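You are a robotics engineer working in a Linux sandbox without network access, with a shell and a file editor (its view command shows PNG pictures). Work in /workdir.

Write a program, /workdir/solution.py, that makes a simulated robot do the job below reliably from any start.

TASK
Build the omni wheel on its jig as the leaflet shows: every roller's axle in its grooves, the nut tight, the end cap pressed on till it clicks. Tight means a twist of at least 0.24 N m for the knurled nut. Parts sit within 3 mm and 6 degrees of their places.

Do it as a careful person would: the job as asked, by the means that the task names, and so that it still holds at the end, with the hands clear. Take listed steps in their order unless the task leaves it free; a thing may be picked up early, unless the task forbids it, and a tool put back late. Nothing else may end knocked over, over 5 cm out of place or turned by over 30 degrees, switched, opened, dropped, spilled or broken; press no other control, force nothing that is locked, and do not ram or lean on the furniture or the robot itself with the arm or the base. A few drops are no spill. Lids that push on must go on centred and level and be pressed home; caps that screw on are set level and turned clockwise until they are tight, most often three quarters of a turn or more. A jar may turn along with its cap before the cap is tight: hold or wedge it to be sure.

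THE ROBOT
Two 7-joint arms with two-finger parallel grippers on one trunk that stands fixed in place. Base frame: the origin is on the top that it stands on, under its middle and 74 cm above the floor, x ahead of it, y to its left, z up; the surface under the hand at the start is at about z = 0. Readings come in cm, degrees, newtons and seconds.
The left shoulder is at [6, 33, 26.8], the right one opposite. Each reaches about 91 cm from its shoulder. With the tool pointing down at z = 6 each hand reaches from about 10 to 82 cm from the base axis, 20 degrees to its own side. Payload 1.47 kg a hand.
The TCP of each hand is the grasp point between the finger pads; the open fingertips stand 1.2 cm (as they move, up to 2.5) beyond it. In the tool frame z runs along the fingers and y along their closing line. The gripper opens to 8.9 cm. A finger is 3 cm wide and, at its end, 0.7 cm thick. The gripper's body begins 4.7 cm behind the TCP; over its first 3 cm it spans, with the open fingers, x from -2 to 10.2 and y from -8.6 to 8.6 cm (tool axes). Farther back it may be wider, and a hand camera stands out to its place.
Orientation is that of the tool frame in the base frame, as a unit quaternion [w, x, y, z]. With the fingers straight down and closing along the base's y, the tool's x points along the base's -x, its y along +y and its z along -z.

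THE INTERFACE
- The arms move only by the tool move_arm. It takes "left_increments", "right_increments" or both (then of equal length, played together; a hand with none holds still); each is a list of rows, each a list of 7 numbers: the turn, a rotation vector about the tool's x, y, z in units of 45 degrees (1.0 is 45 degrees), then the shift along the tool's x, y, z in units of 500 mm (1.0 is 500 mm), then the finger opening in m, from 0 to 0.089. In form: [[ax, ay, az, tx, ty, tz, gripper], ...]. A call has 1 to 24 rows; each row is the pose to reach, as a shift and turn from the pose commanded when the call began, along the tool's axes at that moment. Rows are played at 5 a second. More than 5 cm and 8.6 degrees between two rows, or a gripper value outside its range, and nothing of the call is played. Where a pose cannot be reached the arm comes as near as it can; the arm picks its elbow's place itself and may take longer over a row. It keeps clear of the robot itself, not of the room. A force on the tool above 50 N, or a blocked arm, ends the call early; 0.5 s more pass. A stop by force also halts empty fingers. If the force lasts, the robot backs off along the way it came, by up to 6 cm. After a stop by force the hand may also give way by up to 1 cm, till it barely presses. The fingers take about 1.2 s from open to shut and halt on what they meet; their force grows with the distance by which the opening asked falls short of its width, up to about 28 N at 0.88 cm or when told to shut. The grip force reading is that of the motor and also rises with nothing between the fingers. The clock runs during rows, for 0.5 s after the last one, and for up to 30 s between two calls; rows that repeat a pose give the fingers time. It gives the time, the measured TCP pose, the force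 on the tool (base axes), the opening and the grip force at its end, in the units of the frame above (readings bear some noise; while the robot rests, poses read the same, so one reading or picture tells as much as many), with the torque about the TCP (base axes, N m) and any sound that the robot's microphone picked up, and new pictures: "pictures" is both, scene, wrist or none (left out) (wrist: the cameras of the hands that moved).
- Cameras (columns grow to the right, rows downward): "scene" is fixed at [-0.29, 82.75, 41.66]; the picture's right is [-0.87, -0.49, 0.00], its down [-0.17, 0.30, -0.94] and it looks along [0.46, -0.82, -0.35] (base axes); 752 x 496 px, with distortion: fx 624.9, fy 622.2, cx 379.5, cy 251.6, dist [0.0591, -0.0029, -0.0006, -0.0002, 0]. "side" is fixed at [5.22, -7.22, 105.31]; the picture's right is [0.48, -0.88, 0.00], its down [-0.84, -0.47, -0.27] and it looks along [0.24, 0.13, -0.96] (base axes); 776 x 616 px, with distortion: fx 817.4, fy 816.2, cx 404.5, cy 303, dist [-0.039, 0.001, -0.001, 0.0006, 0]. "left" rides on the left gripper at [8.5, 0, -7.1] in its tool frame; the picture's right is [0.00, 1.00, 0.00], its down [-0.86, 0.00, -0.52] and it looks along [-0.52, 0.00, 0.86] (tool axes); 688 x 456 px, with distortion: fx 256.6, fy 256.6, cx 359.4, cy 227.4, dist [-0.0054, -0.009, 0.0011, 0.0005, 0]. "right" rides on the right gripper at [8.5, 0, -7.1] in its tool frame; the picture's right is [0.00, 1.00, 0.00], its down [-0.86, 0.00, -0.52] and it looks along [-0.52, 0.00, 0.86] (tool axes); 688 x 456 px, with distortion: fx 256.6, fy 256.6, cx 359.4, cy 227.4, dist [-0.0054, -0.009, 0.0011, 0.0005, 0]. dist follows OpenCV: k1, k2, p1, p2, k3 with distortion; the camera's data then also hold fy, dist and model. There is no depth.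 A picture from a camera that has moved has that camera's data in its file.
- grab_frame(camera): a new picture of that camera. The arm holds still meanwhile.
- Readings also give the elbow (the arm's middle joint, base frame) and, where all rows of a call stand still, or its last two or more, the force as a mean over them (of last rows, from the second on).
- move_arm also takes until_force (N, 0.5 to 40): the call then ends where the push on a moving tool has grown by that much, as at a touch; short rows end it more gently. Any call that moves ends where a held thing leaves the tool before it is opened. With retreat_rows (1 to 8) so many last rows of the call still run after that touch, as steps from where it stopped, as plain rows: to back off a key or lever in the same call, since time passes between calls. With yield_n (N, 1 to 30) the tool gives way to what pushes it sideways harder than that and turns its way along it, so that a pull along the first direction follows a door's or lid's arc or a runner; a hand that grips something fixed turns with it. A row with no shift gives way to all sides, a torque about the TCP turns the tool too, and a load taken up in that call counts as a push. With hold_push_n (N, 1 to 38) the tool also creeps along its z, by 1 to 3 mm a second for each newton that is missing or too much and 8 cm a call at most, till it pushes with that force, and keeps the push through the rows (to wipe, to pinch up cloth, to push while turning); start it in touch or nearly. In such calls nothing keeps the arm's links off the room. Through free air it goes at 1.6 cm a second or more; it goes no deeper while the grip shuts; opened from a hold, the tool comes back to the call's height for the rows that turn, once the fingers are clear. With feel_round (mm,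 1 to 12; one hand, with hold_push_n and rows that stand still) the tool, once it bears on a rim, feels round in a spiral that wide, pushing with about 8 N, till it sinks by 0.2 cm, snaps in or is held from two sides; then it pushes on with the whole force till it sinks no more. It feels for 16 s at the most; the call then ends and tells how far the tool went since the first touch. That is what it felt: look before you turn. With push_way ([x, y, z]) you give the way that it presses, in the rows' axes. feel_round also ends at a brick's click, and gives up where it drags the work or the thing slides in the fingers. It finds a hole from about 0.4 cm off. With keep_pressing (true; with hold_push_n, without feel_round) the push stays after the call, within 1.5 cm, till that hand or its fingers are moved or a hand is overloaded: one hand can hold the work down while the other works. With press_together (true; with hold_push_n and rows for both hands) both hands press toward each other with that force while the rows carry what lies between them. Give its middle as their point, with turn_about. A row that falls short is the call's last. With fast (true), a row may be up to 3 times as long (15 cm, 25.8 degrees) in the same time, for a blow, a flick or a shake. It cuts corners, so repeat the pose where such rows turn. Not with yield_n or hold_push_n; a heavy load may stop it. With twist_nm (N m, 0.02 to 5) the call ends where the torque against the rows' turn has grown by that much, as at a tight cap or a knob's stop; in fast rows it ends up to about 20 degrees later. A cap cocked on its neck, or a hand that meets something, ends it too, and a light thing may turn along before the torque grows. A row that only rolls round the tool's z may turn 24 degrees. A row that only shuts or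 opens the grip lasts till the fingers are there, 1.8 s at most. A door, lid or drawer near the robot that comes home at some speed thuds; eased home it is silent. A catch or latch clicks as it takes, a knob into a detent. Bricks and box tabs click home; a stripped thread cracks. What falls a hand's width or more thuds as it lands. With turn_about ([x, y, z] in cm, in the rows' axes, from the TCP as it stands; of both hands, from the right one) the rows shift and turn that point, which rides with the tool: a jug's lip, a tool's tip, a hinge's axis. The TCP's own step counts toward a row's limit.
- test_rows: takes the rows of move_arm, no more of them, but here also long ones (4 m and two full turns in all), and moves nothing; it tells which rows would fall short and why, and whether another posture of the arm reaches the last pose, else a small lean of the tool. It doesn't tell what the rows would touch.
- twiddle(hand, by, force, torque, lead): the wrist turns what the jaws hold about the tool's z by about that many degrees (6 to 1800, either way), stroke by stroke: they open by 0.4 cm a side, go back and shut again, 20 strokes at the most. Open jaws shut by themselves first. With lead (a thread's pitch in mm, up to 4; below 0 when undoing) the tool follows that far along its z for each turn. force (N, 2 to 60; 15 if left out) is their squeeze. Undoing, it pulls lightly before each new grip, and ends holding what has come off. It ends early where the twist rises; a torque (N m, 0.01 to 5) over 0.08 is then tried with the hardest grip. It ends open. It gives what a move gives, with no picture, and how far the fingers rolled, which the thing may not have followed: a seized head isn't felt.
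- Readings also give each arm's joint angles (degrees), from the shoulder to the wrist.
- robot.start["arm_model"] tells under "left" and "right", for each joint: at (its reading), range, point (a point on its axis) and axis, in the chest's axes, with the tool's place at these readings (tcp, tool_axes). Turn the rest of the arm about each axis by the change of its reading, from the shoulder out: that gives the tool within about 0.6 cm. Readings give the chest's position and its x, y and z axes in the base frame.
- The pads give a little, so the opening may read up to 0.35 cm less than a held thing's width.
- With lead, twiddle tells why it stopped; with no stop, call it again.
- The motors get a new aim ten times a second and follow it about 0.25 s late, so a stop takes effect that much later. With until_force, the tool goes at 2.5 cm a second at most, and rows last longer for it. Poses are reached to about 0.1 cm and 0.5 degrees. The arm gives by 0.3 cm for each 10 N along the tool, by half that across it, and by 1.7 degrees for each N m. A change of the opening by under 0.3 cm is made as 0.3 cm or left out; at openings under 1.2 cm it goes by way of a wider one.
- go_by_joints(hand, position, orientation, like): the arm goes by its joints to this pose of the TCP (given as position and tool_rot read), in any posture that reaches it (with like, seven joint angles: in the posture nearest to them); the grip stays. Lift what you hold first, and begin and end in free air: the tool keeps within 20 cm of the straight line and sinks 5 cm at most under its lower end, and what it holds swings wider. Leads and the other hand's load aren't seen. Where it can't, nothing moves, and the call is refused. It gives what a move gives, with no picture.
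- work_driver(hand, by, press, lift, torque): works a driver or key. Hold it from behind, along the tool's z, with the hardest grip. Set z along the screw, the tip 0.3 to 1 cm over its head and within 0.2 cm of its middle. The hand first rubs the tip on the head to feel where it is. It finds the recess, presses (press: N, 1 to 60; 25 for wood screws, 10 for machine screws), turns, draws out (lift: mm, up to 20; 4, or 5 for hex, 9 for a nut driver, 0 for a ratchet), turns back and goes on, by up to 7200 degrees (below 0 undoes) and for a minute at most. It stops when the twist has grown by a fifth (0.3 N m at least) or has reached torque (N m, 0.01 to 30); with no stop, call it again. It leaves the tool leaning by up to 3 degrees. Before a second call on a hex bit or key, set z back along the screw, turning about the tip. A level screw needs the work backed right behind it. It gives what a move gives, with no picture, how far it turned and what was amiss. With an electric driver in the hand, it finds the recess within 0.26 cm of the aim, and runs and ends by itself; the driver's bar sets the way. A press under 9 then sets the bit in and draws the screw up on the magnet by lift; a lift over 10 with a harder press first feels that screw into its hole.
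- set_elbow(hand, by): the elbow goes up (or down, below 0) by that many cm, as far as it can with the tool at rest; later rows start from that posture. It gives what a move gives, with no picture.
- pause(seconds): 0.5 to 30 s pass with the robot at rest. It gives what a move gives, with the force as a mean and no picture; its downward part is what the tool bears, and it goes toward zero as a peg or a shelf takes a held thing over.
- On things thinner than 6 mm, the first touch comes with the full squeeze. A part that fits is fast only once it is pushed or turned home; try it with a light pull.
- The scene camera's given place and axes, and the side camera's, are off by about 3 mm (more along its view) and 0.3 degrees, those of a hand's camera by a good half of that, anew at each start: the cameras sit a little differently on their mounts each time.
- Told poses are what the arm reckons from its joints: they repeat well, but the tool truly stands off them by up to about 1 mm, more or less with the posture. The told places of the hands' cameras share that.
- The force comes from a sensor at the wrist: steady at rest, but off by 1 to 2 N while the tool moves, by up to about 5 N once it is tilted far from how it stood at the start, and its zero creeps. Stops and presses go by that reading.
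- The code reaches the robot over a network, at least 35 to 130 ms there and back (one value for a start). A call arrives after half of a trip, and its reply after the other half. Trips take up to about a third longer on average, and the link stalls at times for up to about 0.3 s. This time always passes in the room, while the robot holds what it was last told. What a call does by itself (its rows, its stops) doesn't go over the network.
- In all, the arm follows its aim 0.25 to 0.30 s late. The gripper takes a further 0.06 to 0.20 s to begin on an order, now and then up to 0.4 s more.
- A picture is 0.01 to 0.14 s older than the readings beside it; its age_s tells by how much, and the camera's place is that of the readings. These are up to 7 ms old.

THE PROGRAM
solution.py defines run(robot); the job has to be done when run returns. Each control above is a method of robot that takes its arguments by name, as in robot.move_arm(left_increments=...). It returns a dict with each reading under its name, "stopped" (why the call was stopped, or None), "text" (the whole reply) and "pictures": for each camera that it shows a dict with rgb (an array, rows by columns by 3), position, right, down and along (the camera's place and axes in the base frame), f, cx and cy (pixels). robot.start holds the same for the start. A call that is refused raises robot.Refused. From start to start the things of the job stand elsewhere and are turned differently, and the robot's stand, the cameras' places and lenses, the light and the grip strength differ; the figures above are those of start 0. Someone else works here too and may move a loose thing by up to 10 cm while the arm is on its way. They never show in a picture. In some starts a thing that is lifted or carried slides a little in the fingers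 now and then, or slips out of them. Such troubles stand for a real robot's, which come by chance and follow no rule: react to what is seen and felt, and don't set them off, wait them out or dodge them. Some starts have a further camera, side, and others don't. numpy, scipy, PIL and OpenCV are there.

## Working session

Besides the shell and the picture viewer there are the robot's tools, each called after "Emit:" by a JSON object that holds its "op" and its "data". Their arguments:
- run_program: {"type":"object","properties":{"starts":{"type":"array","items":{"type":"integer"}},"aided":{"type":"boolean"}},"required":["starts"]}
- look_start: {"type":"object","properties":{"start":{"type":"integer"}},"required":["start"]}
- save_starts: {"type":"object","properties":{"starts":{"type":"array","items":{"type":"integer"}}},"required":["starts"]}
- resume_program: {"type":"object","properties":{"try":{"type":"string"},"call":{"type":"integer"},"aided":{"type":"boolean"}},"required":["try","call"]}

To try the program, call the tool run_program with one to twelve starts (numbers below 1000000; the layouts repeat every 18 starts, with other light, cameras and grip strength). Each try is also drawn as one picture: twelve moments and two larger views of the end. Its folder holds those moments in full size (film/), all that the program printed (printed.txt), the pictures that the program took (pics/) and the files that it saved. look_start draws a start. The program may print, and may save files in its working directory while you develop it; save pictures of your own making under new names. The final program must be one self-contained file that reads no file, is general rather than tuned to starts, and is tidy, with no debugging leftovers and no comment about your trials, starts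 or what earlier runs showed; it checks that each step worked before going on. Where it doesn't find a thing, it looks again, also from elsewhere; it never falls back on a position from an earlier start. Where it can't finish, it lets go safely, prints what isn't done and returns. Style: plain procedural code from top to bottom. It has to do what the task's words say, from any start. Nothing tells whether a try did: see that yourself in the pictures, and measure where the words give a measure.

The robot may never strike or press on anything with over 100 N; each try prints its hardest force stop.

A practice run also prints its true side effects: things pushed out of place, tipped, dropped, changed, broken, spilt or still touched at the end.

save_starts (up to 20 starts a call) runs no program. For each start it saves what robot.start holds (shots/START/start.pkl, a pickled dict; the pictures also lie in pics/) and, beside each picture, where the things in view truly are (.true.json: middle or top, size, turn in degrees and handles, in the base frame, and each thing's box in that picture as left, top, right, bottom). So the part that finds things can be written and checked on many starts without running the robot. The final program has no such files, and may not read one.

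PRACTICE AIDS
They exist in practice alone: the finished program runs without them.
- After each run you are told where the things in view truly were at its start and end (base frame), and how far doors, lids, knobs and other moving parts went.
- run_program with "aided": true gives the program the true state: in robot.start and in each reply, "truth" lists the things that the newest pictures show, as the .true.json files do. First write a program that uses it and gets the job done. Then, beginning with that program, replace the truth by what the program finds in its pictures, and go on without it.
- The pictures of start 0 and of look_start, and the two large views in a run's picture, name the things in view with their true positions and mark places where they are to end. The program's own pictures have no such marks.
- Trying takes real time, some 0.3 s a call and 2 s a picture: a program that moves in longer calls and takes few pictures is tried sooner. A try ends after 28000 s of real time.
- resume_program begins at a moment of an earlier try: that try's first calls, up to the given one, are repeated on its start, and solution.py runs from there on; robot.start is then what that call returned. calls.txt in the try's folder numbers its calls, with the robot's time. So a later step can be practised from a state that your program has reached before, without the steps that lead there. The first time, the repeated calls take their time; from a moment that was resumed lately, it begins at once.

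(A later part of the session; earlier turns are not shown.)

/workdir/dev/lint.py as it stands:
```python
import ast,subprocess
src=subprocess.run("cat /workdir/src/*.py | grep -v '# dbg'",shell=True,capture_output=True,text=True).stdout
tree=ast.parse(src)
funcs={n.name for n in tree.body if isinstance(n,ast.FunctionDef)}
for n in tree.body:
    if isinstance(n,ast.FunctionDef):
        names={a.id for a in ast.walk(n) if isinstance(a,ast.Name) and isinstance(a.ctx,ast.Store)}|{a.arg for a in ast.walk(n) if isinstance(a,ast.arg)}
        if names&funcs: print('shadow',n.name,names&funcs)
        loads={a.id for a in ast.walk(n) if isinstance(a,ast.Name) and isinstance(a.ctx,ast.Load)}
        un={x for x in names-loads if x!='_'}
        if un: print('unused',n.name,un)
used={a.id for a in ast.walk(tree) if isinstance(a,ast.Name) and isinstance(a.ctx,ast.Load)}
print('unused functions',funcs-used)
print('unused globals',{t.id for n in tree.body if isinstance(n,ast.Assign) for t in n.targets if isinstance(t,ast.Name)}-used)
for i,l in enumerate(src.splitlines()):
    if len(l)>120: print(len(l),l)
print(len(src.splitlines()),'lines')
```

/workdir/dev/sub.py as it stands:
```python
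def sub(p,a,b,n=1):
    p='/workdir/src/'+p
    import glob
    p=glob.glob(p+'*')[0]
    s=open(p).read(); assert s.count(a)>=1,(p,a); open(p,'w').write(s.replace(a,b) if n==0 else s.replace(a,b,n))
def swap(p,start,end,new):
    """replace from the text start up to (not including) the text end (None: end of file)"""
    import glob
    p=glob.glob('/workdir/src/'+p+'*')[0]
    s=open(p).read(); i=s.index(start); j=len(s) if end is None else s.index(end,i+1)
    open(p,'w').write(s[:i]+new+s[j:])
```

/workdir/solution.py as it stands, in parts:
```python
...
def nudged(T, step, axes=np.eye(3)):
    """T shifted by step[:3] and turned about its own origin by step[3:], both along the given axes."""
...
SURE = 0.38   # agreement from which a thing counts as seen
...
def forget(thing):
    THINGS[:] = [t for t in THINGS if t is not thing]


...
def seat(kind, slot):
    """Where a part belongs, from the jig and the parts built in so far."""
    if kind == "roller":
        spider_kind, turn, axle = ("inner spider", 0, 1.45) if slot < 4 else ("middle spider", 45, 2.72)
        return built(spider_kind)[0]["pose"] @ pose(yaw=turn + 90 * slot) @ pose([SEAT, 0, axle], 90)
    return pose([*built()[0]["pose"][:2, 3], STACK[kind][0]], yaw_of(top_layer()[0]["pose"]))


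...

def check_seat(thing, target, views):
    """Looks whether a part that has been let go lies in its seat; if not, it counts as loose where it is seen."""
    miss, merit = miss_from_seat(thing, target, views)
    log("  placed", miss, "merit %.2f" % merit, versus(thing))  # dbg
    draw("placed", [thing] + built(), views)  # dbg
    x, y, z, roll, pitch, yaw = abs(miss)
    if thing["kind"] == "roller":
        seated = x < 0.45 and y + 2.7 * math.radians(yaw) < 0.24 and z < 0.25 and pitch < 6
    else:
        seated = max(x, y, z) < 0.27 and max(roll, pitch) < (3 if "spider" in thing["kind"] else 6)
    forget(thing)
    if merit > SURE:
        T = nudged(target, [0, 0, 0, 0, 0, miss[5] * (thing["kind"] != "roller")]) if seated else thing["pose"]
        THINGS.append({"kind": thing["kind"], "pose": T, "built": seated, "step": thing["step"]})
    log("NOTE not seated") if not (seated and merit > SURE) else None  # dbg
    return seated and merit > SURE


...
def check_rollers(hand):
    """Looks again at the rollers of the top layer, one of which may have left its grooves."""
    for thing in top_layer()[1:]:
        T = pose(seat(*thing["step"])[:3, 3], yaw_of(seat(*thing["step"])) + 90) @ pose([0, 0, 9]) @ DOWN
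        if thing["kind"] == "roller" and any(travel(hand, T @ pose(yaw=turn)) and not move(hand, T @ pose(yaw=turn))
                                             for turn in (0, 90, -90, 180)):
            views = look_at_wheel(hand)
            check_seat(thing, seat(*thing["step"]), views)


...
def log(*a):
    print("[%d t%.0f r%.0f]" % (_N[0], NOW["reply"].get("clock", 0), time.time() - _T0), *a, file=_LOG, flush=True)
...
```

```bash
cd /workdir && cat src/g_pick.py
```

```text
# ---------------------------------------------------------------- picking up

# Width between the fingers, height of the grip on the part, how far the fingertips go beyond it, and turns.
GRIPS = {
    "hub": (2.17, 4.3, 1.5, range(0, 360, 90)),
    "inner spider": (4.84, 1.27, 0.75, range(0, 360, 90)),
    "middle spider": (4.84, 2.54, 1.0, range(45, 360, 90)),
    "outer spider": (4.84, 0.5, 0.3, range(45, 360, 90)),
    "roller": (2.75, 0, 0.65, (0, 180)),
    "washer": (3.8, 0.2, 0.5, range(0, 360, 15)),
    "nut": (3.46, 0.7, 0.45, range(15, 360, 30)),
    "cap": (2.2, 0.7, 0.35, range(0, 360, 15)),
}
AXLE = 6.0    # a roller that is hemmed in can be taken by the ends of its axle
HOVER = 5.5
REGRIP = 40   # cost of having to put a part down and take it anew


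def obstacles(place, things):
    """Points on the room and on things around a place, thinned out with their distance."""
    grid = place * [1, 1, 0] + np.mgrid[-15:15:0.6, -15:15:0.6, 0.3:20:0.6].reshape(3, -1).T
    points = np.vstack([grid[abs(room_distance(grid) + 0.1) < 0.4]] + [skin(thing) for thing in things])
    points = points[norm(points[:, :2] - place[:2], axis=1) < np.minimum(16, 6.5 + 1.6 * points[:, 2])]
    cell = np.where(norm(points - place, axis=1) < 5.5, 0.2, 0.5)[:, None]
    return points[np.unique((points // cell + 512) @ [1 << 20, 1 << 10, 1], return_index=True)[1]]


def gripper_gap(T, opening, points):
    """The least gap between the points and the gripper on its way along its own axis to T."""
    low, high = gripper_boxes(opening)
    x, y, z = put(inv(T), points).T.astype(np.float32)
    near = (x > -6) & (x < 11.5) & (abs(y) < 9.5) & (z < np.where((abs(x) < 3) & (abs(y) < opening / 2 + 3), 4, -1))
    x, y, z = x[near, None], y[near, None], z[near, None]
    outside = np.array([np.maximum(x - high[:, 0], low[:, 0] - x),
                        np.maximum(y - high[:, 1], low[:, 1] - y), z - high[:, 2]])
    return (norm(np.maximum(outside, 0), axis=0) + np.minimum(outside.max(0), 0)).min(initial=2)


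def grip_choices(kind):
    """Grips on a kind of part: cost, whether it only serves to shift it, width, turn, leans and place on the pads."""
    closed, _, beyond, yaws = GRIPS[kind]
    leaning = [(pitch, shift) for pitch in (-15, 15, -30, 30, -45, 45) for shift in (0, math.copysign(0.9, pitch))]
    choices = [(closed, yaw, pitch, 0, shift, beyond) for yaw in yaws for pitch, shift in [(0, 0)] + leaning]
    if kind == "washer":  # it may hang aslant on the pin of its rest
        choices += [(closed, yaw, pitch, 0, shift, 0.15) for yaw in yaws for pitch, shift in leaning]
    if kind in LYING:
        choices += [(closed, yaw, side * pitch, 0, side * shift, min(beyond, 0.7)) for yaw in yaws for side in (1, -1)
                    for pitch, shift in [(55, 0), (62, 0), (70, 0)] + [(132, -0.9)] * (kind != "hub")]
    if "spider" in kind:  # leaning fingers reach the floors of the notches with one corner
        choices = [(closed, yaw, 0, 0, 0, beyond) for yaw in yaws] + [
            (3.98, yaw, 28 * side, 0, 1.2 * side, 0.27) for yaw in yaws for side in (1, -1)]
    if kind == "roller":
        leaning += [(0, 0), (0, -0.8), (0, 0.8)]
        choices = [(closed, yaw, pitch, roll, shift, depth) for yaw in yaws for pitch, shift in leaning
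                   for roll in (0, -12, 12, -24, 24, -36, 36) for depth in (beyond, 0.3)]
        choices += [(closed, yaw, pitch, roll, shift, depth) for yaw in yaws for pitch in (0, -15, 15)
                    for roll in (0, -12, 12) for shift in (0, -1.25, 1.25) for depth in (0.3, 0, -0.3)]
        choices += [(AXLE, yaw, pitch, 0, shift, 0.6) for yaw in (90, -90) for pitch, shift in leaning]
    for across, yaw, pitch, roll, shift, depth in set(choices):
        poor = across != closed or pitch != 0 or abs(shift) > 1 or depth < 0.2
        shallow = (beyond - depth) * (kind in ("roller", "washer"))
        cost = 0.3 * abs(pitch) + 0.4 * abs(roll) + 15 * abs(shift) + 60 * shallow
        yield cost + REGRIP * poor + 15 * (across == AXLE), poor, across, yaw, pitch, roll, shift, depth


def grasps(thing, choice, points):
    """The tool pose for a choice of grip, with each opening at which the fingers get there clear of the points."""
    kind, (cost, poor, closed, yaw, pitch, roll, shift, depth) = thing["kind"], choice
    lying_hub = kind == "hub" and toppled(thing)
    height = 2.7 if lying_hub else GRIPS[kind][1]
    T = thing["pose"] @ pose([0, 0, height], yaw, pitch, roll) @ DOWN @ pose([shift, 0, depth - fingertip(closed)])
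    tips = put(T, np.c_[oblong(1.5, closed / 2 + 0.9), np.full(4, fingertip(closed))])
    short = max(0, 0.12 - tips[:, 2].min()) / -T[2, 2]
    if T[2, 2] > -0.65 or depth - short < {"washer": 0.05, "roller": min(0.25, depth)}.get(kind, 0.15):
        return
    T, cost = backed(T, short), cost + 60 * short + 60 * abs(T[2, 1]) * toppled(thing)
    for play in [1.9] if lying_hub else [1.6, 0.8]:
        gap = gripper_gap(T, closed + play, points)
        gap = min(gap, gripper_gap(T, closed, points) + 0.1) if gap > 0.03 else gap
        if gap > 0.03:
            yield {"cost": cost + 6 * (play < 1) + 150 * max(0, 0.6 - gap) ** 2,
                   "tool": T, "closed": closed, "opening": closed + play, "poor": poor}
        if gap > 0.5 or gap < -0.45:
            break


def backed(T, distance):
    return T @ pose([0, 0, -distance])


def ignore_roll(thing):
    """A part on its side rolls into line with the fingers as they shut, so only the way of its axis counts."""
    kind, roller = thing["kind"], thing["kind"] == "roller"
    x, y, z = thing["pose"][:3, 0 if roller else 2]
    if roller or (kind in LYING and on_side(thing)):
        heading, rise = np.degrees([math.atan2(y, x), math.atan2(z, math.hypot(x, y))])
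        thing["pose"] = pose(thing["pose"][:3, 3], heading, 90 * (not roller) - rise) @ pose(yaw=-GRIPS[kind][3][0])


def plan_grasp(thing, things, handicap):
    """The best grip on a thing that lies among others and the hand for it, given a further cost for each hand."""
    best, place = {"cost": 400, "hand": None, "thing": thing}, thing["pose"][:3, 3]
    ignore_roll(thing)
    handicap = {hand: handicap.get(hand, 0) + norm(place[:2] - ARM[hand]["point"][0, :2]) / 8 for hand in HANDS}
    points = obstacles(place, [t for t in things if t is not thing])
    for choice in sorted(grip_choices(thing["kind"])):
        if choice[0] + min(handicap.values()) > best["cost"]:
            break
        for way, hand in itertools.product(grasps(thing, choice, points), HANDS):
            T, cost = way["tool"], way["cost"] + handicap[hand]
            for step in [step_between(T, tried) for side, tried in TRIED if side == hand]:
                cost += 20 * (norm(step) < 3) + 8 * (norm(step[:3]) < 2)
            if cost < best["cost"]:
                cost += postures(hand, [above(backed(T, HOVER)), backed(T, HOVER), T])[1].min(initial=1000)
            if cost < best["cost"]:
                best.update(way, cost=cost, hand=hand)
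    log("plan", thing["kind"], describe(thing), "cost %.0f" % best["cost"], best["hand"], best["hand"] and (step_between(thing["pose"], best["tool"] @ DOWN, thing["pose"][:3, :3])[:3].round(1), Rotation.from_matrix((inv(thing["pose"]) @ best["tool"] @ DOWN)[:3, :3]).as_euler("ZYX", degrees=True).round(), round(best["opening"], 2), "POOR" * best["poor"]))  # dbg
    return best


def clear_to_go(hand, T):
    """Whether the arm can go straight on to T with the gripper clear of everything."""
    q, ok = reach(hand, joints(hand)[None], T, 10)
    points, way = obstacles(T[:3, 3], THINGS), [nudged(T, s * step_between(T, tool(hand))) for s in (0, 0.3, 0.6)]
    return (ok[0] and posture_cost(hand, q)[0] < 100 and clear_of_other(hand, q, joints(other(hand)))
            and all(gripper_gap(place, NOW[hand]["opening"], points) > 1 for place in way))


def side_look(hand):
    """A look from a little to one side; the hand comes back."""
    here, views = aimed(hand), []
    for x, y in ((-5, 5), (-5, -5), (-7, 0), (0, 6), (0, -6)):
        if not views and clear_to_go(hand, here @ pose([x, y, -1.5])):
            views = [] if move(hand, here @ pose([x, y, -1.5])) else [look(hand)]
            move(hand, here)
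    return views


def forget(thing):
    THINGS[:] = [t for t in THINGS if t is not thing]


def find_again(thing, views=()):
    """Looks for a thing that isn't where it was: close by in the given views, then all over the table."""
    log("LOST", thing["kind"], describe(thing))  # dbg
    forget(thing)
    place = thing["pose"][:2, 3]
    if not (views and accept(detect(thing["kind"], views, place - 5, place + 5, [0, 1.0], fallen=True))):
        search(thing["kind"], place[1])


def holds(hand):
    return bool(NOW[hand]["thing"]) and abs(width(hand) - NOW[hand]["closed"] + 0.1) < 0.4


def let_go(hand):
    """Opens the fingers a little and draws the hand back."""
    grip(hand, min(8.9, max(width(hand), NOW[hand]["closed"]) + 0.6))
    NOW[hand]["thing"] = None
    move(hand, backed(aimed(hand), 2), step=0.5)
    move(hand, raised(aimed(hand), 4))


def check_load(hand):
    """Whether the hand still has its part; if not, looks for the part, first below the hand."""
    thing = NOW[hand]["thing"]
    if holds(hand):
        return True
    print(f"The {thing['kind']} has slipped out of the fingers; looking for it.")
    thing["pose"], NOW[hand]["thing"], NOW["dropped by"] = tool(hand), None, hand
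    find_again(thing)
    return False


def pick(plan):
    """Looks at a thing closely and grips it. Tells whether the hand has it."""
    thing, hand, T, closed = plan["thing"], plan["hand"], plan["tool"], plan["closed"]
    before, grasp = thing["pose"], inv(thing["pose"]) @ T
    if not travel(hand, backed(T, HOVER), T) or move(hand, backed(T, HOVER), plan["opening"]):
        TRIED.extend([(hand, T)] * 4)
        return False
    was = describe(thing)  # dbg
    for twice in [False] * (thing["kind"] not in ("roller", "hub") and not toppled(thing)) + [True]:
        thing["pose"], views = before, (side_look(hand) if twice else []) + [look(hand)]
        merit = refine(thing, views)
        if merit > 0.7:
            break
    if thing["kind"] in ("nut", "cap") and (merit < 0.75 or thing["pose"][2, 3] > 0.1):
        merit = find_way_up(thing, views, merit)
    log("pick", was, "->", describe(thing), "merit %.2f" % merit, versus(thing))  # dbg
    draw("pick", [thing], views)  # dbg
    if merit < SURE:
        find_again(thing, views)
        return False
    ignore_roll(thing)
    T, change = thing["pose"] @ grasp, step_between(before, thing["pose"])
    gap = gripper_gap(T, plan["opening"], obstacles(before[:3, 3], [t for t in THINGS if t is not thing]))
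    if norm(change[:3]) > 0.6 or norm(change[3:5]) > 8 or abs(change[5]) > 16 or gap < -0.05:
        log("NOTE plan anew", change, round(gap, 2))  # dbg
        return False
    TRIED.append((hand, T))
    if move(hand, backed(T, 2.5)) or (move(hand, T, step=0.3, until_force=5) and norm((tool(hand) - T)[:3, 3]) > 0.3):
        log("NOTE not reached", step_between(T, tool(hand)), forces(hand))  # dbg
        move(hand, backed(aimed(hand), 3), step=1)
        return False
    grip(hand, max(1.25, closed - 1.1))
    log("gripped", forces(hand), NOW["reply"][hand + "_gripper_force"], step_between(T, tool(hand)))  # dbg
    reached = nudged(T, step_between(T, tool(hand), T[:3, :3]) * [1, 0, 1, 0, 1, 0], T[:3, :3])
    NOW[hand].update(thing=thing, held=inv(reached) @ thing["pose"], closed=closed, origin=thing["pose"])
    if not holds(hand):
        log("NOTE bad grip")  # dbg
        let_go(hand)
    return holds(hand)


def lift_out(hand):
    """Lifts the part that has just been gripped. Tells whether the hand still has it."""
    thing = NOW[hand]["thing"]
    move(hand, backed(aimed(hand), 3), step=1)
    if room_distance(skin(thing) * [1, 1, 0] + [0, 0, 9.7]).min() < 1 and thing["pose"][0, 3] < 20:
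        move(hand, nudged(aimed(hand), [4, 0, 1]), step=1)  # out from under the plate on the mast
    lift(hand)
    return check_load(hand)


def check_grip(hand, view):
    """Measures how the part sits in the fingers, where it may have slid, and tells how well the view agrees."""
    thing, axes = NOW[hand]["thing"], view["tool"][:3, :3]
    turns = [0.5, 0.7 if thing["kind"] == "roller" else 2, 1.5]
    sinks = np.arange(0.3, 3.3 if thing["kind"] == "hub" else 1.3, 0.4)
    guesses = [([0, 0, 0], [0.07, 0.05, 0.03, *turns], 0)]
    guesses += [([0, 0, z], [0.04, 0.05, 0.3, *turns], 0.05) for z in sinks]
    guesses += [([x, 0, z, 0, pitch, 0], [0.2, 0.05, 0.2, 0.5, 6, 1.5], 0.09)
                for pitch in (0, -10, 10, -22, 22) for x in (0, -0.6, 0.6) for z in [-0.4, 0, *sinks[1:]]]
    best = {"merit": -1}
    for count, (start, slack, doubt) in enumerate(guesses):
        if count > len(sinks) and best["merit"] > 0.5:
            break
        trial = {**thing, "pose": nudged(view["tool"] @ NOW[hand]["held"], start, axes)}
        fit([[trial]], [view], slack, built(), axes, 0.15)
        trial["merit"] = agreement(trial, [view], built()) - doubt
        trial["count"] = count  # dbg
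        best = max(best, trial, key=lambda t: t["merit"])
    thing["pose"], held = best["pose"], inv(view["tool"]) @ best["pose"]
    log("  grip", step_between(NOW[hand]["held"], held), "merit %.2f" % best["merit"], best["count"], versus(thing))  # dbg
    if best["merit"] > SURE:
        NOW[hand]["held"] = held
    return best["merit"]


def best_turn(hand, thing, held, target, leans, height):
    """Of a held part's poses that look alike at the target, the one that suits the arm and leaves the gripper
    most room when the part is a given height above it: cost, room and turn."""
    if thing["kind"] == "roller":
        roll = math.degrees(math.atan2(-held[2, 1], -held[2, 2]))
        turns = [(abs(lean - leans[0]) / 2, pose(roll=lean) @ pose(yaw=flip) @ pose(roll=roll))
                 for lean in leans for flip in (0, 180)]
    else:
        turns = [(0, pose(yaw=yaw)) for yaw in range(0, 360, 45 if thing["kind"] in ("washer", "nut", "cap") else 90)]
    options, points = [], obstacles(target[:3, 3], [t for t in THINGS if t is not thing])
    across = AXLE if thing["kind"] == "roller" and abs(held[1, 0]) > 0.7 else GRIPS[thing["kind"]][0]
    for cost, turn in turns:
        T = target @ turn @ inv(held)
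        gap = gripper_gap(raised(T, height), across + 0.6, points)
        costs = postures(hand, [above(T), raised(T, 6), T])[1]
        options.append((cost + costs.min(initial=1000) + 100 * max(0, 0.5 - gap) ** 2, gap, turn))
    return min(options, key=lambda option: option[0])


def finished_wheel():
    return {"kind": "wheel", "pose": known("jig")[0]["pose"]}


def free_spots(hand, near):
    """Places on the table with room all round for the held part, best near a point and in reach of both hands."""
    thing = NOW[hand]["thing"]
    spots = np.mgrid[14:54:1.0, -44:44:1.0, 8:9].reshape(3, -1).T
    points = np.vstack([skin(t)[::7, :2] for t in [*THINGS, finished_wheel()] if t is not thing])
    room = np.minimum(cKDTree(points).query(spots[:, :2])[0], room_distance(spots) - 4)
    room -= 6.2 if "spider" in thing["kind"] else 3.2
    cost = 15 * np.maximum(0, 2 - room) ** 2 + 1000 * (room < 0.3) + norm(spots[:, :2] - near, axis=1) / 4
    from_wheel = norm(spots[:, :2] - finished_wheel()["pose"][:2, 3], axis=1)
    cost += 3 * np.maximum(0, (19 if thing["pose"][2, 2] < -0.7 else 14.5) - from_wheel) ** 2
    for side in HANDS:
        far = norm(spots[:, :2] - ARM[side]["point"][0, :2], axis=1)
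        cost += ((far < 28) | (far > 62)) * (1000 if side == hand else REGRIP)
    found = []
    for spot in spots[np.argsort(cost)[:(cost < 1000).sum()]] * [1, 1, 0]:
        if len(found) < 14 and all(norm(spot - earlier) > 4 for earlier in found):
            found.append(spot)
    return [spot + [0, 0, 1.39 * (thing["kind"] == "roller")] for spot in found]


def stance(hand):
    """The held part's pose in the tool frame. For one that was gripped lying, a pose that leans less from the tool
    and stands on the lowest point of part and fingers: let go like that, the part rocks onto its foot."""
    held, kind = NOW[hand]["held"], NOW[hand]["thing"]["kind"]
    lean = math.degrees(math.atan2(held[0, 2], -held[2, 2]))
    if kind not in LYING or abs(lean) < 48:
        return held
    frame = nudged(held, [0, 0, 0, 0, lean - math.copysign(42, lean), 0])
    tips = [[x, 0, fingertip(width(hand)) + 0.1] for x in (-1.6, 1.6)]
    return frame @ pose([0, 0, put(inv(frame), np.vstack([put(held, shape(kind)["skin"]), tips]))[:, 2].min()])


def put_down(hand, target, held):
    T = target @ inv(held)
    if not move(hand, raised(T, 0.6), step=0.4, until_force=5):
        move(hand, raised(T, -0.5), step=0.08, until_force=3)
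    log("  set down", step_between(target, tool(hand) @ held), forces(hand))  # dbg
    actual = T @ NOW[hand]["held"]
    lying = actual if actual[2, 2] < 0.5 else target
    NOW[hand]["thing"].update({"pose": lying, "tries": 0, "hard": False, "in the way": False})
    let_go(hand)


def low_way(hand, target):
    """Tool poses that take the gripped part straight to the target, just over what lies between, or None."""
    thing, start = NOW[hand]["thing"], aimed(hand)
    step = step_between(start, target @ inv(NOW[hand]["held"]))
    way = [nudged(start, share * step) for share in np.linspace(0, 1, 2 + int(norm(step[:3])))]
    points = np.vstack([obstacles(T[:3, 3], [t for t in THINGS if t is not thing]) for T in way[::-4] + way[:1]])
    swept = np.vstack([put(T @ inv(start), skin(thing)[:300]) for T in way])
    under = (cKDTree(swept[:, :2]).query(points[:, :2])[0] < 0.8) & (points[:, 2] < 8)
    least = points[under, 2].max(initial=0) - swept[:, 2].min() + 0.6
    for height in np.arange(max(least, 0.6), 4.5):
        lifted, q = [raised(T, height) for T in way], joints(hand)[None]
        for T in [*lifted, raised(way[-1], height / 2), way[-1]]:
            q, ok = reach(hand, q, T, 5)
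            if not (ok[0] and posture_cost(hand, q)[0] < 1000 and clear_of_other(hand, q, joints(other(hand)))):
                return None
            if gripper_gap(T, width(hand) + 0.3, points) < 0.4:
                break
        else:
            return lifted
    return None


def shift_aside(hand):
    """Carries a part that has a poor grip low over the table to a free spot. Tells whether the hand is rid of it."""
    thing = NOW[hand]["thing"]
    for spot in free_spots(hand, thing["pose"][:2, 3]):
        target = pose(spot, yaw_of(thing["pose"]))
        way = low_way(hand, target)
        log("  low way", spot, way and round(way[0][2, 3] - aimed(hand)[2, 3], 1))  # dbg
        if way:
            stopped = move(hand, way[0], step=0.5) or move(hand, way[-1], step=0.5, until_force=6)
            if check_load(hand) and not stopped:
                put_down(hand, target, NOW[hand]["held"])
            break
    return not holds(hand)


def drag_out(thing):
    """Slides a part that can't be gripped where it lies toward more room, under the fingertips."""
    own = skin(thing)[:400]
    middle = (own.min(0) + own.max(0)) / 2
    points, top = obstacles(middle, [t for t in THINGS if t is not thing]), norm((own - middle)[:, :2], axis=1) < 1.6
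    tree, shifts = cKDTree(np.vstack([points, [0, 0, 99]])), circle(4, 16) @ np.eye(2, 3)
    gaps = np.array([[tree.query(own + share * shift)[0].min() for share in (0.25, 0.5, 0.75, 1)] for shift in shifts])
    shift = shifts[np.argmax(np.minimum(gaps, 12).sum(1) * (gaps.min(1) > 0.2))]
    start, heading = [*(middle - shift / 8)[:2], own[top, 2].max()], math.degrees(math.atan2(shift[1], shift[0]))
    log("drag", thing["kind"], describe(thing), shift, "gap %.2f" % gaps.min(1).max())  # dbg
    if gaps.min(1).max() <= 0.2:
        return
    for hand, turn in itertools.product(nearest_first(thing), (90, -90, 0, 180)):
        T = pose(start, heading + turn) @ DOWN @ pose([0, 0, -fingertip(1.25)])
        way = [raised(T, HOVER), T, nudged(T, shift)]
        if (min(gripper_gap(place, 1.25, points) for place in way) > 0.3 and gripper_gap(T, 1.25, own) > -0.3
                and travel(hand, *way) and not move(hand, raised(T, 2), 1.25, until_force=5)):
            if move(hand, raised(T, -1.5), step=0.1, until_force=3):
                log("  touched", step_between(T, tool(hand)), forces(hand))  # dbg
                move(hand, nudged(aimed(hand), shift), step=0.25, hold_push_n=5)
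                log("  dragged", step_between(T, tool(hand)), forces(hand))  # dbg
            move(hand, raised(aimed(hand), HOVER + 2))
            grip(hand, 8.9)
            thing["pose"] = nudged(thing["pose"], shift / 2)
            find_again(thing, [look(hand)] + side_look(hand))
            return


def set_down(hand):
    """Puts the held part down on a free spot of the table, or else back where it came from."""
    thing, state = NOW[hand]["thing"], NOW[hand]
    for place in [pose(spot, yaw) for spot in free_spots(hand, [30, 0]) for yaw in (0, 45)] + [None]:
        held = state["held"] if place is None else stance(hand)
        cost, _, turn = (0, 0, None) if place is None else best_turn(hand, thing, held, place, [0], 0)
        target = state["origin"] if place is None else place @ turn
        log("  spot", target[:3, 3], "cost %.0f" % cost)  # dbg
        if not holds(hand) or (cost < 60 and travel(hand, target @ inv(held))):
            break
    else:
        target = nudged(state["origin"], [*(tool(hand) - state["origin"])[:2, 3], 0])
    if holds(hand):
        move(hand, raised(target @ inv(held), 4.5), until_force=8)
    if check_load(hand):
        view = look(hand)
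        check_grip(hand, view)
        draw("aside", [thing], [view])  # dbg
        put_down(hand, target, state["held"] if place is None else stance(hand))
```

```bash
cd /workdir && cat src/i_finish.py src/z_run.py; cat dev/build.sh dev/final.sh dev/x_cap.py dev/x_drop.py; ls dev
```

```text
def meets_thread(hand):
    """Lowers the nut on till it sits on the thread; the wrong way up it slides past it."""
    stopped = move(hand, raised(aimed(hand), -0.8), step=0.08, until_force=3)
    log("  thread at %.2f" % (load_height(hand) - STACK["nut"][0]), bool(stopped), forces(hand))  # dbg
    return bool(stopped) and holds(hand)


def at_nut(hand):
    return pose([*seat("nut", 0)[:2, 3], 9.9 + fingertip(3.2)], yaw_of(aimed(hand) @ DOWN)) @ DOWN


def onto_nut(hand):
    T = at_nut(hand)
    move(hand, raised(T, max(0, aimed(hand)[2, 3] - T[2, 3])))
    move(hand, T, step=0.3, until_force=6)


def off_nut(hand):
    """Lets go of the nut and gives views of the wheel."""
    grip(hand, 4.8)
    move(hand, raised(at_nut(hand), 5))
    return look_at_wheel(hand)


def square_up(hand, views):
    """Tightening takes up the hub's play on the jig. Turns the whole wheel back, too lightly to loosen the nut."""
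    for _ in range(3):
        askew = (yaw_of(top_layer()[0]["pose"]) - yaw_of(built()[0]["pose"]) + 45) % 90 - 45
        log("  askew %.1f" % askew, versus(top_layer()[0]))  # dbg
        if askew > -1.5:
            break
        onto_nut(hand)
        grip(hand, 2.8)
        move(hand, nudged(aimed(hand), [0, 0, 0, 0, 0, min(6, -askew)]), turn=0.4, twist_nm=0.08)
        log("  turned back", NOW["reply"]["stopped"], forces(hand), NOW["reply"][hand + "_gripper_force"])  # dbg
        views = off_nut(hand)
    return views


def screw_down(hand, thing):
    """Runs the nut, which has been started on the stud, down and tightens it. Tells whether it is seen to be down."""
    grip(hand, 4.8)
    NOW[hand]["thing"] = None
    for attempt in range(3):
        onto_nut(hand)
        for turn in [-360] * (attempt > 0) + [900] * 5:
            stopped = call("twiddle", hand=hand, by=turn, force=15, torque=0.35 if turn > 0 else 0.8,
                           lead=math.copysign(1.5, turn))["stopped"]
            note_aim(hand, tool(hand))
            log("  twiddled", turn, stopped, forces(hand))  # dbg
            if stopped and turn > 0:
                break
        views = off_nut(hand)
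        miss, merit = miss_from_seat(thing, seat("nut", 0), views)
        log("  nut", miss, "merit %.2f" % merit, versus(thing))  # dbg
        log("  truth", [(u["name"], u["yaw"]) for u in _TRUTH[0] if u["name"] in ("knurled nut", "drive hub")])  # dbg
        if merit < SURE or norm(miss[:2]) > 0.5:
            forget(thing)
            return False
        if "rose to the torque" in str(stopped) and miss[2] < 0.27:
            views = square_up(hand, views)
            log("  truth", [(u["name"], u["yaw"]) for u in _TRUTH[0] if u["name"] in ("knurled nut", "drive hub")])  # dbg
            return check_seat(thing, seat("nut", 0), views)
    raise RuntimeError("the nut is on the stud but doesn't run down tight")


def press_on(hand):
    """Presses the held cap onto the stud till it clicks."""
    NOW["heard"] = ""
    move(hand, raised(aimed(hand), -1.0), step=0.08, until_force=3)
    for press, force in ((feel, 14), (push, 20), (feel, 26)):
        if holds(hand) and not clicked():
            press(hand, force)
            log("  pressed", force, "%.2f" % (load_height(hand) - STACK["cap"][0]), forces(hand))  # dbg
    return clicked()


def clicked():
    return "snap" in NOW["heard"] or "click" in NOW["heard"]


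def build_in(hand, step):
    """Puts the held part into the wheel; if it won't go in, puts it down on the table."""
    thing, (kind, slot) = NOW[hand]["thing"], step
    _, entry, release = STACK[kind]
    thing["step"], stuck = step, 0
    for _ in range(3):
        turn = line_up(hand, slot)
        if turn is None:
            break
        checkpoint("over_" + kind) if kind in ("nut", "cap") else None  # dbg
        target = seat(kind, slot) @ turn
        if kind == "cap":
            home = press_on(hand)
        else:
            home = lower_in(hand, target[2, 3] + entry, target[2, 3] + release, 0.5 if kind == "hub" else 0.24)
        if home and (kind != "nut" or meets_thread(hand)):
            thing["pose"] = target
            if kind == "nut":
                return screw_down(hand, thing)
            let_go(hand)
            views = look_at_wheel(hand)
            return check_seat(thing, seat(kind, slot) @ turn, views)
        stuck += 1
        move(hand, raised(aimed(hand), 4), step=0.4)
    lift(hand)
    if check_load(hand):
        set_down(hand)
        if stuck > 2 and kind in ("nut", "cap"):  # it must be upside down
            thing["pose"] = thing["pose"] @ pose([0, 0, shape(kind)["high"][2] - 0.1], roll=180)
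    if stuck > 1 and "spider" in kind:
        check_rollers(hand)
    return False


# ---------------------------------------------------------------- the job

ORDER = [("hub", 0), ("inner spider", 0), *[("roller", k) for k in range(4)], ("middle spider", 0),
         *[("roller", k) for k in range(4, 8)], ("outer spider", 0), ("washer", 0), ("nut", 0), ("cap", 0)]


def in_the_way(thing):
    """Whether a loose part would lie on or under the wheel, or so near to it that it could hardly be gripped."""
    wheel = finished_wheel()
    if thing["kind"] == "hub" or apart(thing, wheel) > 17:
        return False
    if norm(skin(thing)[:, :2] - wheel["pose"][:2, 3], axis=1).min() < 6.7:
        return True
    fixed = [t for t in THINGS if t["kind"] not in GRIPS]
    with_wheel, without = [plan_grasp(thing, things, {})["cost"] for things in (fixed + [wheel], fixed)]
    log("in the way?", thing["kind"], describe(thing), round(with_wheel), round(without))  # dbg
    return with_wheel > without + 20


def take_one(things, handicap):
    """Picks up whichever of the things is easiest to get at. Gives the hand that has it, or None."""
    plans = []
    for thing in sorted(things, key=lambda t: apart(t, built()[0]) + 50 * t.get("hard", 0)):
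        plans.append(plan_grasp(thing, THINGS, handicap))
        thing["hard"] = plans[-1]["cost"] > 35
        if not thing["hard"]:
            break
    plan = min(plans, key=lambda option: option["cost"])
    thing, hand = plan["thing"], plan["hand"]
    thing["tries"] = thing.get("tries", 0) + 1
    if not hand:
        tree = cKDTree(skin(thing))
        gaps = [(tree.query(skin(t))[0].min(), k) for k, t in enumerate(loose()) if t is not thing]
        if gaps and min(gaps)[0] < 2 and thing["tries"] < 3:
            loose()[min(gaps)[1]]["in the way"] = True
        else:
            drag_out(thing)
    if not hand or not pick(plan) or (plan["poor"] and not toppled(thing) and shift_aside(hand)):
        return None
    return hand if lift_out(hand) else None


def clear_the_jig():
    """Moves the parts that are in the wheel's way to free spots of the table."""
    for _ in range(12):
        for thing in loose():
            if "in the way" not in thing:
                thing["in the way"] = in_the_way(thing)
        things = [thing for thing in loose() if thing["in the way"] and thing.get("tries", 0) < 5]
        if not things:
            break
        hand = take_one(things, {})
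        if hand:
            set_down(hand)
        checkpoint("aside")  # dbg


def try_step(step):
    """One attempt to fetch a part and build it in, with the hand that can put it in if both reach it."""
    kind, slot = step
    closed, height, beyond, yaws = GRIPS[kind]
    plain = inv(pose([0, 0, height], yaws[0]) @ DOWN @ pose([0, 0, beyond - fingertip(closed)]))
    handicap = {hand: 2 * REGRIP * (turn_in_seat(hand, {"kind": kind}, plain, slot) is None) for hand in HANDS}
    hand = take_one(loose(kind), handicap)
    if hand:
        build_in(hand, step)


def steps_left():
    return [step for step in ORDER if step not in [thing.get("step") for thing in built()]]


def build_wheel():
    attempts = dict.fromkeys(ORDER, 0)
    while steps_left():
        step = steps_left()[0]
        kind = step[0]
        checkpoint("step%d" % len(built()))  # dbg
        attempts[step] += 1
        if attempts[step] > 24:
            raise RuntimeError(f"the {kind} could not be built in")
        for thing in [thing for thing in loose(kind) if thing.get("tries", 0) > 3]:
            forget(thing)
        if len(known(kind)) < WANTED[kind] and not search(kind) and not loose(kind):
            raise RuntimeError(f"the {kind} is not to be found")
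        clear_the_jig()
        if loose(kind):
            try_step(step)
        if "dropped by" in NOW:  # what fell may have hit the wheel
            check_rollers(NOW.pop("dropped by"))


def run(robot):
    NOW.update(robot=robot, reply=robot.start, heard="")
    for hand in HANDS:
        NOW[hand] = {"opening": 8.9, "offset": np.zeros(3), "thing": None}
        note_aim(hand, tool(hand))
    load_arms(robot.start)
    load_cameras(robot.start)
    try:
        survey()
        log([(t["kind"], describe(t)) for t in THINGS])  # dbg
        build_wheel()
    except (RuntimeError, LookupError, ValueError, robot.Refused) as trouble:
        print("Stopped:", trouble)
    for hand in HANDS:
        if holds(hand):
            set_down(hand)
        park(hand)
    print("Not built in: " + ", ".join(kind for kind, _ in steps_left()) if steps_left() else "The wheel is built.")
#!/bin/bash
# build.sh [resume.pkl] [extra.py]
cd /workdir
cat src/*.py dev/hooks.py > solution.py
if [ -n "$1" ]; then echo "RESUME = '/workdir/$1'" >> solution.py; else echo "RESUME = None" >> solution.py; fi
if [ -n "$2" ]; then cat $2 >> solution.py; fi
python3 -m py_compile solution.py && wc -l solution.py
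#!/bin/bash
cd /workdir
cat src/*.py | grep -v '# dbg' > solution.py
python3 -m py_compile solution.py && wc -l solution.py

_call2 = call
def call(name, **a):
    if time.time() - _T0 > 4200: raise SystemExit
    return _call2(name, **a)
def build_wheel():
    rng=np.random.default_rng(int(abs(THINGS[3]["pose"][0,3])*1000))
    for kind in ["cap","nut","washer","hub"]:
        for _ in range(4):
            hand=take_one(loose(kind),{}) if loose(kind) else None
            if hand: break
        if not hand: continue
        thing=NOW[hand]["thing"]
        spot=free_spots(hand,[30,-22])[0]
        T=nudged(aimed(hand),[*(spot[:2]-aimed(hand)[:2,3]),0])
        travel(hand,T)
        a=rng.uniform(0,6.28)
        move(hand,nudged(aimed(hand),[5*math.cos(a),5*math.sin(a),0,0,0,20]),opening=NOW[hand]["closed"]+0.3,step=1.2)
        NOW[hand]["thing"]=None; forget(thing); move(hand,None,8.9)
        call("pause",seconds=3)
    views=survey_views(31,0)
    draw("dropped",[],views)
    truth={}
    for v in (1,):
        pass
    seen=[]
    for hand,y in (("left",21),("right",-5),("right",-30)):
        travel(hand,pose([31,y,29],0,26)@DOWN); look(hand); seen+=_TRUTH[0]
    for name in ("end cap","knurled nut","clamp washer","drive hub"):
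        us=[u for u in seen if u["name"]==name]
        if not us: print(name,"not seen"); continue
        u=us[0]; print(name,u["centre"],u["yaw"],u["tilt"],u["size"])
        hand="left" if u["centre"][1]>0 else "right"
        T=pose([*u["centre"][:2],9],0)@DOWN
        if travel(hand,T) and not move(hand,T):
            draw(name.split()[1],[],[look(hand)]+side_look(hand))
    raise RuntimeError("done")
base.py
build.sh
c1.py
c2.py
c3.py
cal.py
cal2.py
cat.py
e1.py
e2.py
e3.py
e4.py
ev.py
final.sh
g1.py
he5.pkl
hooks.py
k1.py
k2.py
k3.py
k4.py
k5.py
k6.py
kin.py
lib.py
lint.py
m1.py
m2.py
m3.py
m4.py
m5.py
meas.py
r1.py
r2.py
rect.py
sheet.py
show.py
sub.py
t1.py
t10.py
t11.py
t12.py
t13.py
t2.py
t20.py
t21.py
t22.py
t23.py
t24.py
t25.py
t26.py
t27.py
t28.py
t3.py
t4.py
t5.py
t6.py
t7.py
t8.py
t9.py
u1.py
u2.py
u3.py
u4.py
u5.py
v1.py
v2.py
v3.py
w1.py
w2.py
w3.py
x1.py
x_back.py
x_cap.py
x_drop.py
x_leaf.py
x_stress.py
```

```bash
cd /workdir && cat > /tmp/e.py <<'EOF'
exec(open('dev/sub.py').read())
sub('h_', '''def check_seat(thing, target, views):
''', '''def check_seat(thing, target, views, least=SURE):
''')
sub('h_', '''    forget(thing)
    if merit > SURE:
        T = nudged(target''', '''    seated = seated and merit > least
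    forget(thing)
    if seated or merit > SURE:
        T = nudged(target''')
sub('h_', '''    log("NOTE not seated") if not (seated and merit > SURE) else None  # dbg
    return seated and merit > SURE
''', '''    log("NOTE not seated") if not seated else None  # dbg
    return seated
''')
sub('h_', '''            check_seat(thing, seat(*thing["step"]), views)
''', '''            check_seat(thing, seat(*thing["step"]), views, 0.75 * SURE)  # what fell may hide a part of it
''')
EOF
python3 /tmp/e.py && cp -r src /tmp/src_bak9 && dev/final.sh && python3 dev/lint.py; awk 'length>120{print FILENAME": "FNR": "length}' solution.py; grep -n "log(\|draw(\|checkpoint(\|describe(\|versus(\|_TRUTH" solution.py; cat dev/t26.py | head -40
```

```text
1807 solution.py
unused functions {'run'}
unused globals set()
1807 lines
561:    level = np.log(image + 0.03)
exec(open('/workdir/dev/lib.py').read())
views,things,truth=load_state('045_start244/d367_search.pkl')
print(find_in('middle spider',views,False))
t=known('middle spider')[0]
plan_grasp(t,THINGS,{})
```

```bash
cd /workdir && time python3 dev/t26.py 2>&1 | tail -15
```

```text
detect middle spider (33.91 -3.41 1.00 y30.4 t0.0) score 0.74 merit 0.18
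detect middle spider (34.13 -3.38 0.00 y28.9 t0.0) score 0.69 merit 0.16
detect middle spider (32.95 -1.87 0.00 y75.6 t0.0) score 0.51 merit 0.17
detect middle spider (28.65 -27.52 -0.00 y34.5 t0.0) score 0.50 merit 0.04
detect middle spider (32.76 -1.83 1.00 y75.4 t0.0) score 0.49 merit 0.15
detect middle spider (33.01 -2.26 3.07 y33.4 t34.3) score 0.59 merit 0.69
detect middle spider (33.83 -2.43 0.80 y24.4 t0.0) score 0.57 merit 0.17
detect middle spider (33.60 -2.08 1.81 y26.0 t19.0) score 0.56 merit 0.24
detect middle spider (33.11 -2.03 3.55 y29.7 t17.1) score 0.56 merit 0.20
detect middle spider (32.75 -2.21 4.82 y30.7 t15.1) score 0.50 merit 0.19
accept middle spider (33.01 -2.26 3.07 y33.4 t34.3) 0.55
True
plan middle spider (33.01 -2.26 3.07 y33.4 t34.3) cost 10 right (array([-0. ,  0. ,  3.8]), array([-135.,    0.,    0.]), 6.44, '')
real	0m31.254s
user	0m31.286s
sys	0m0.168s
```

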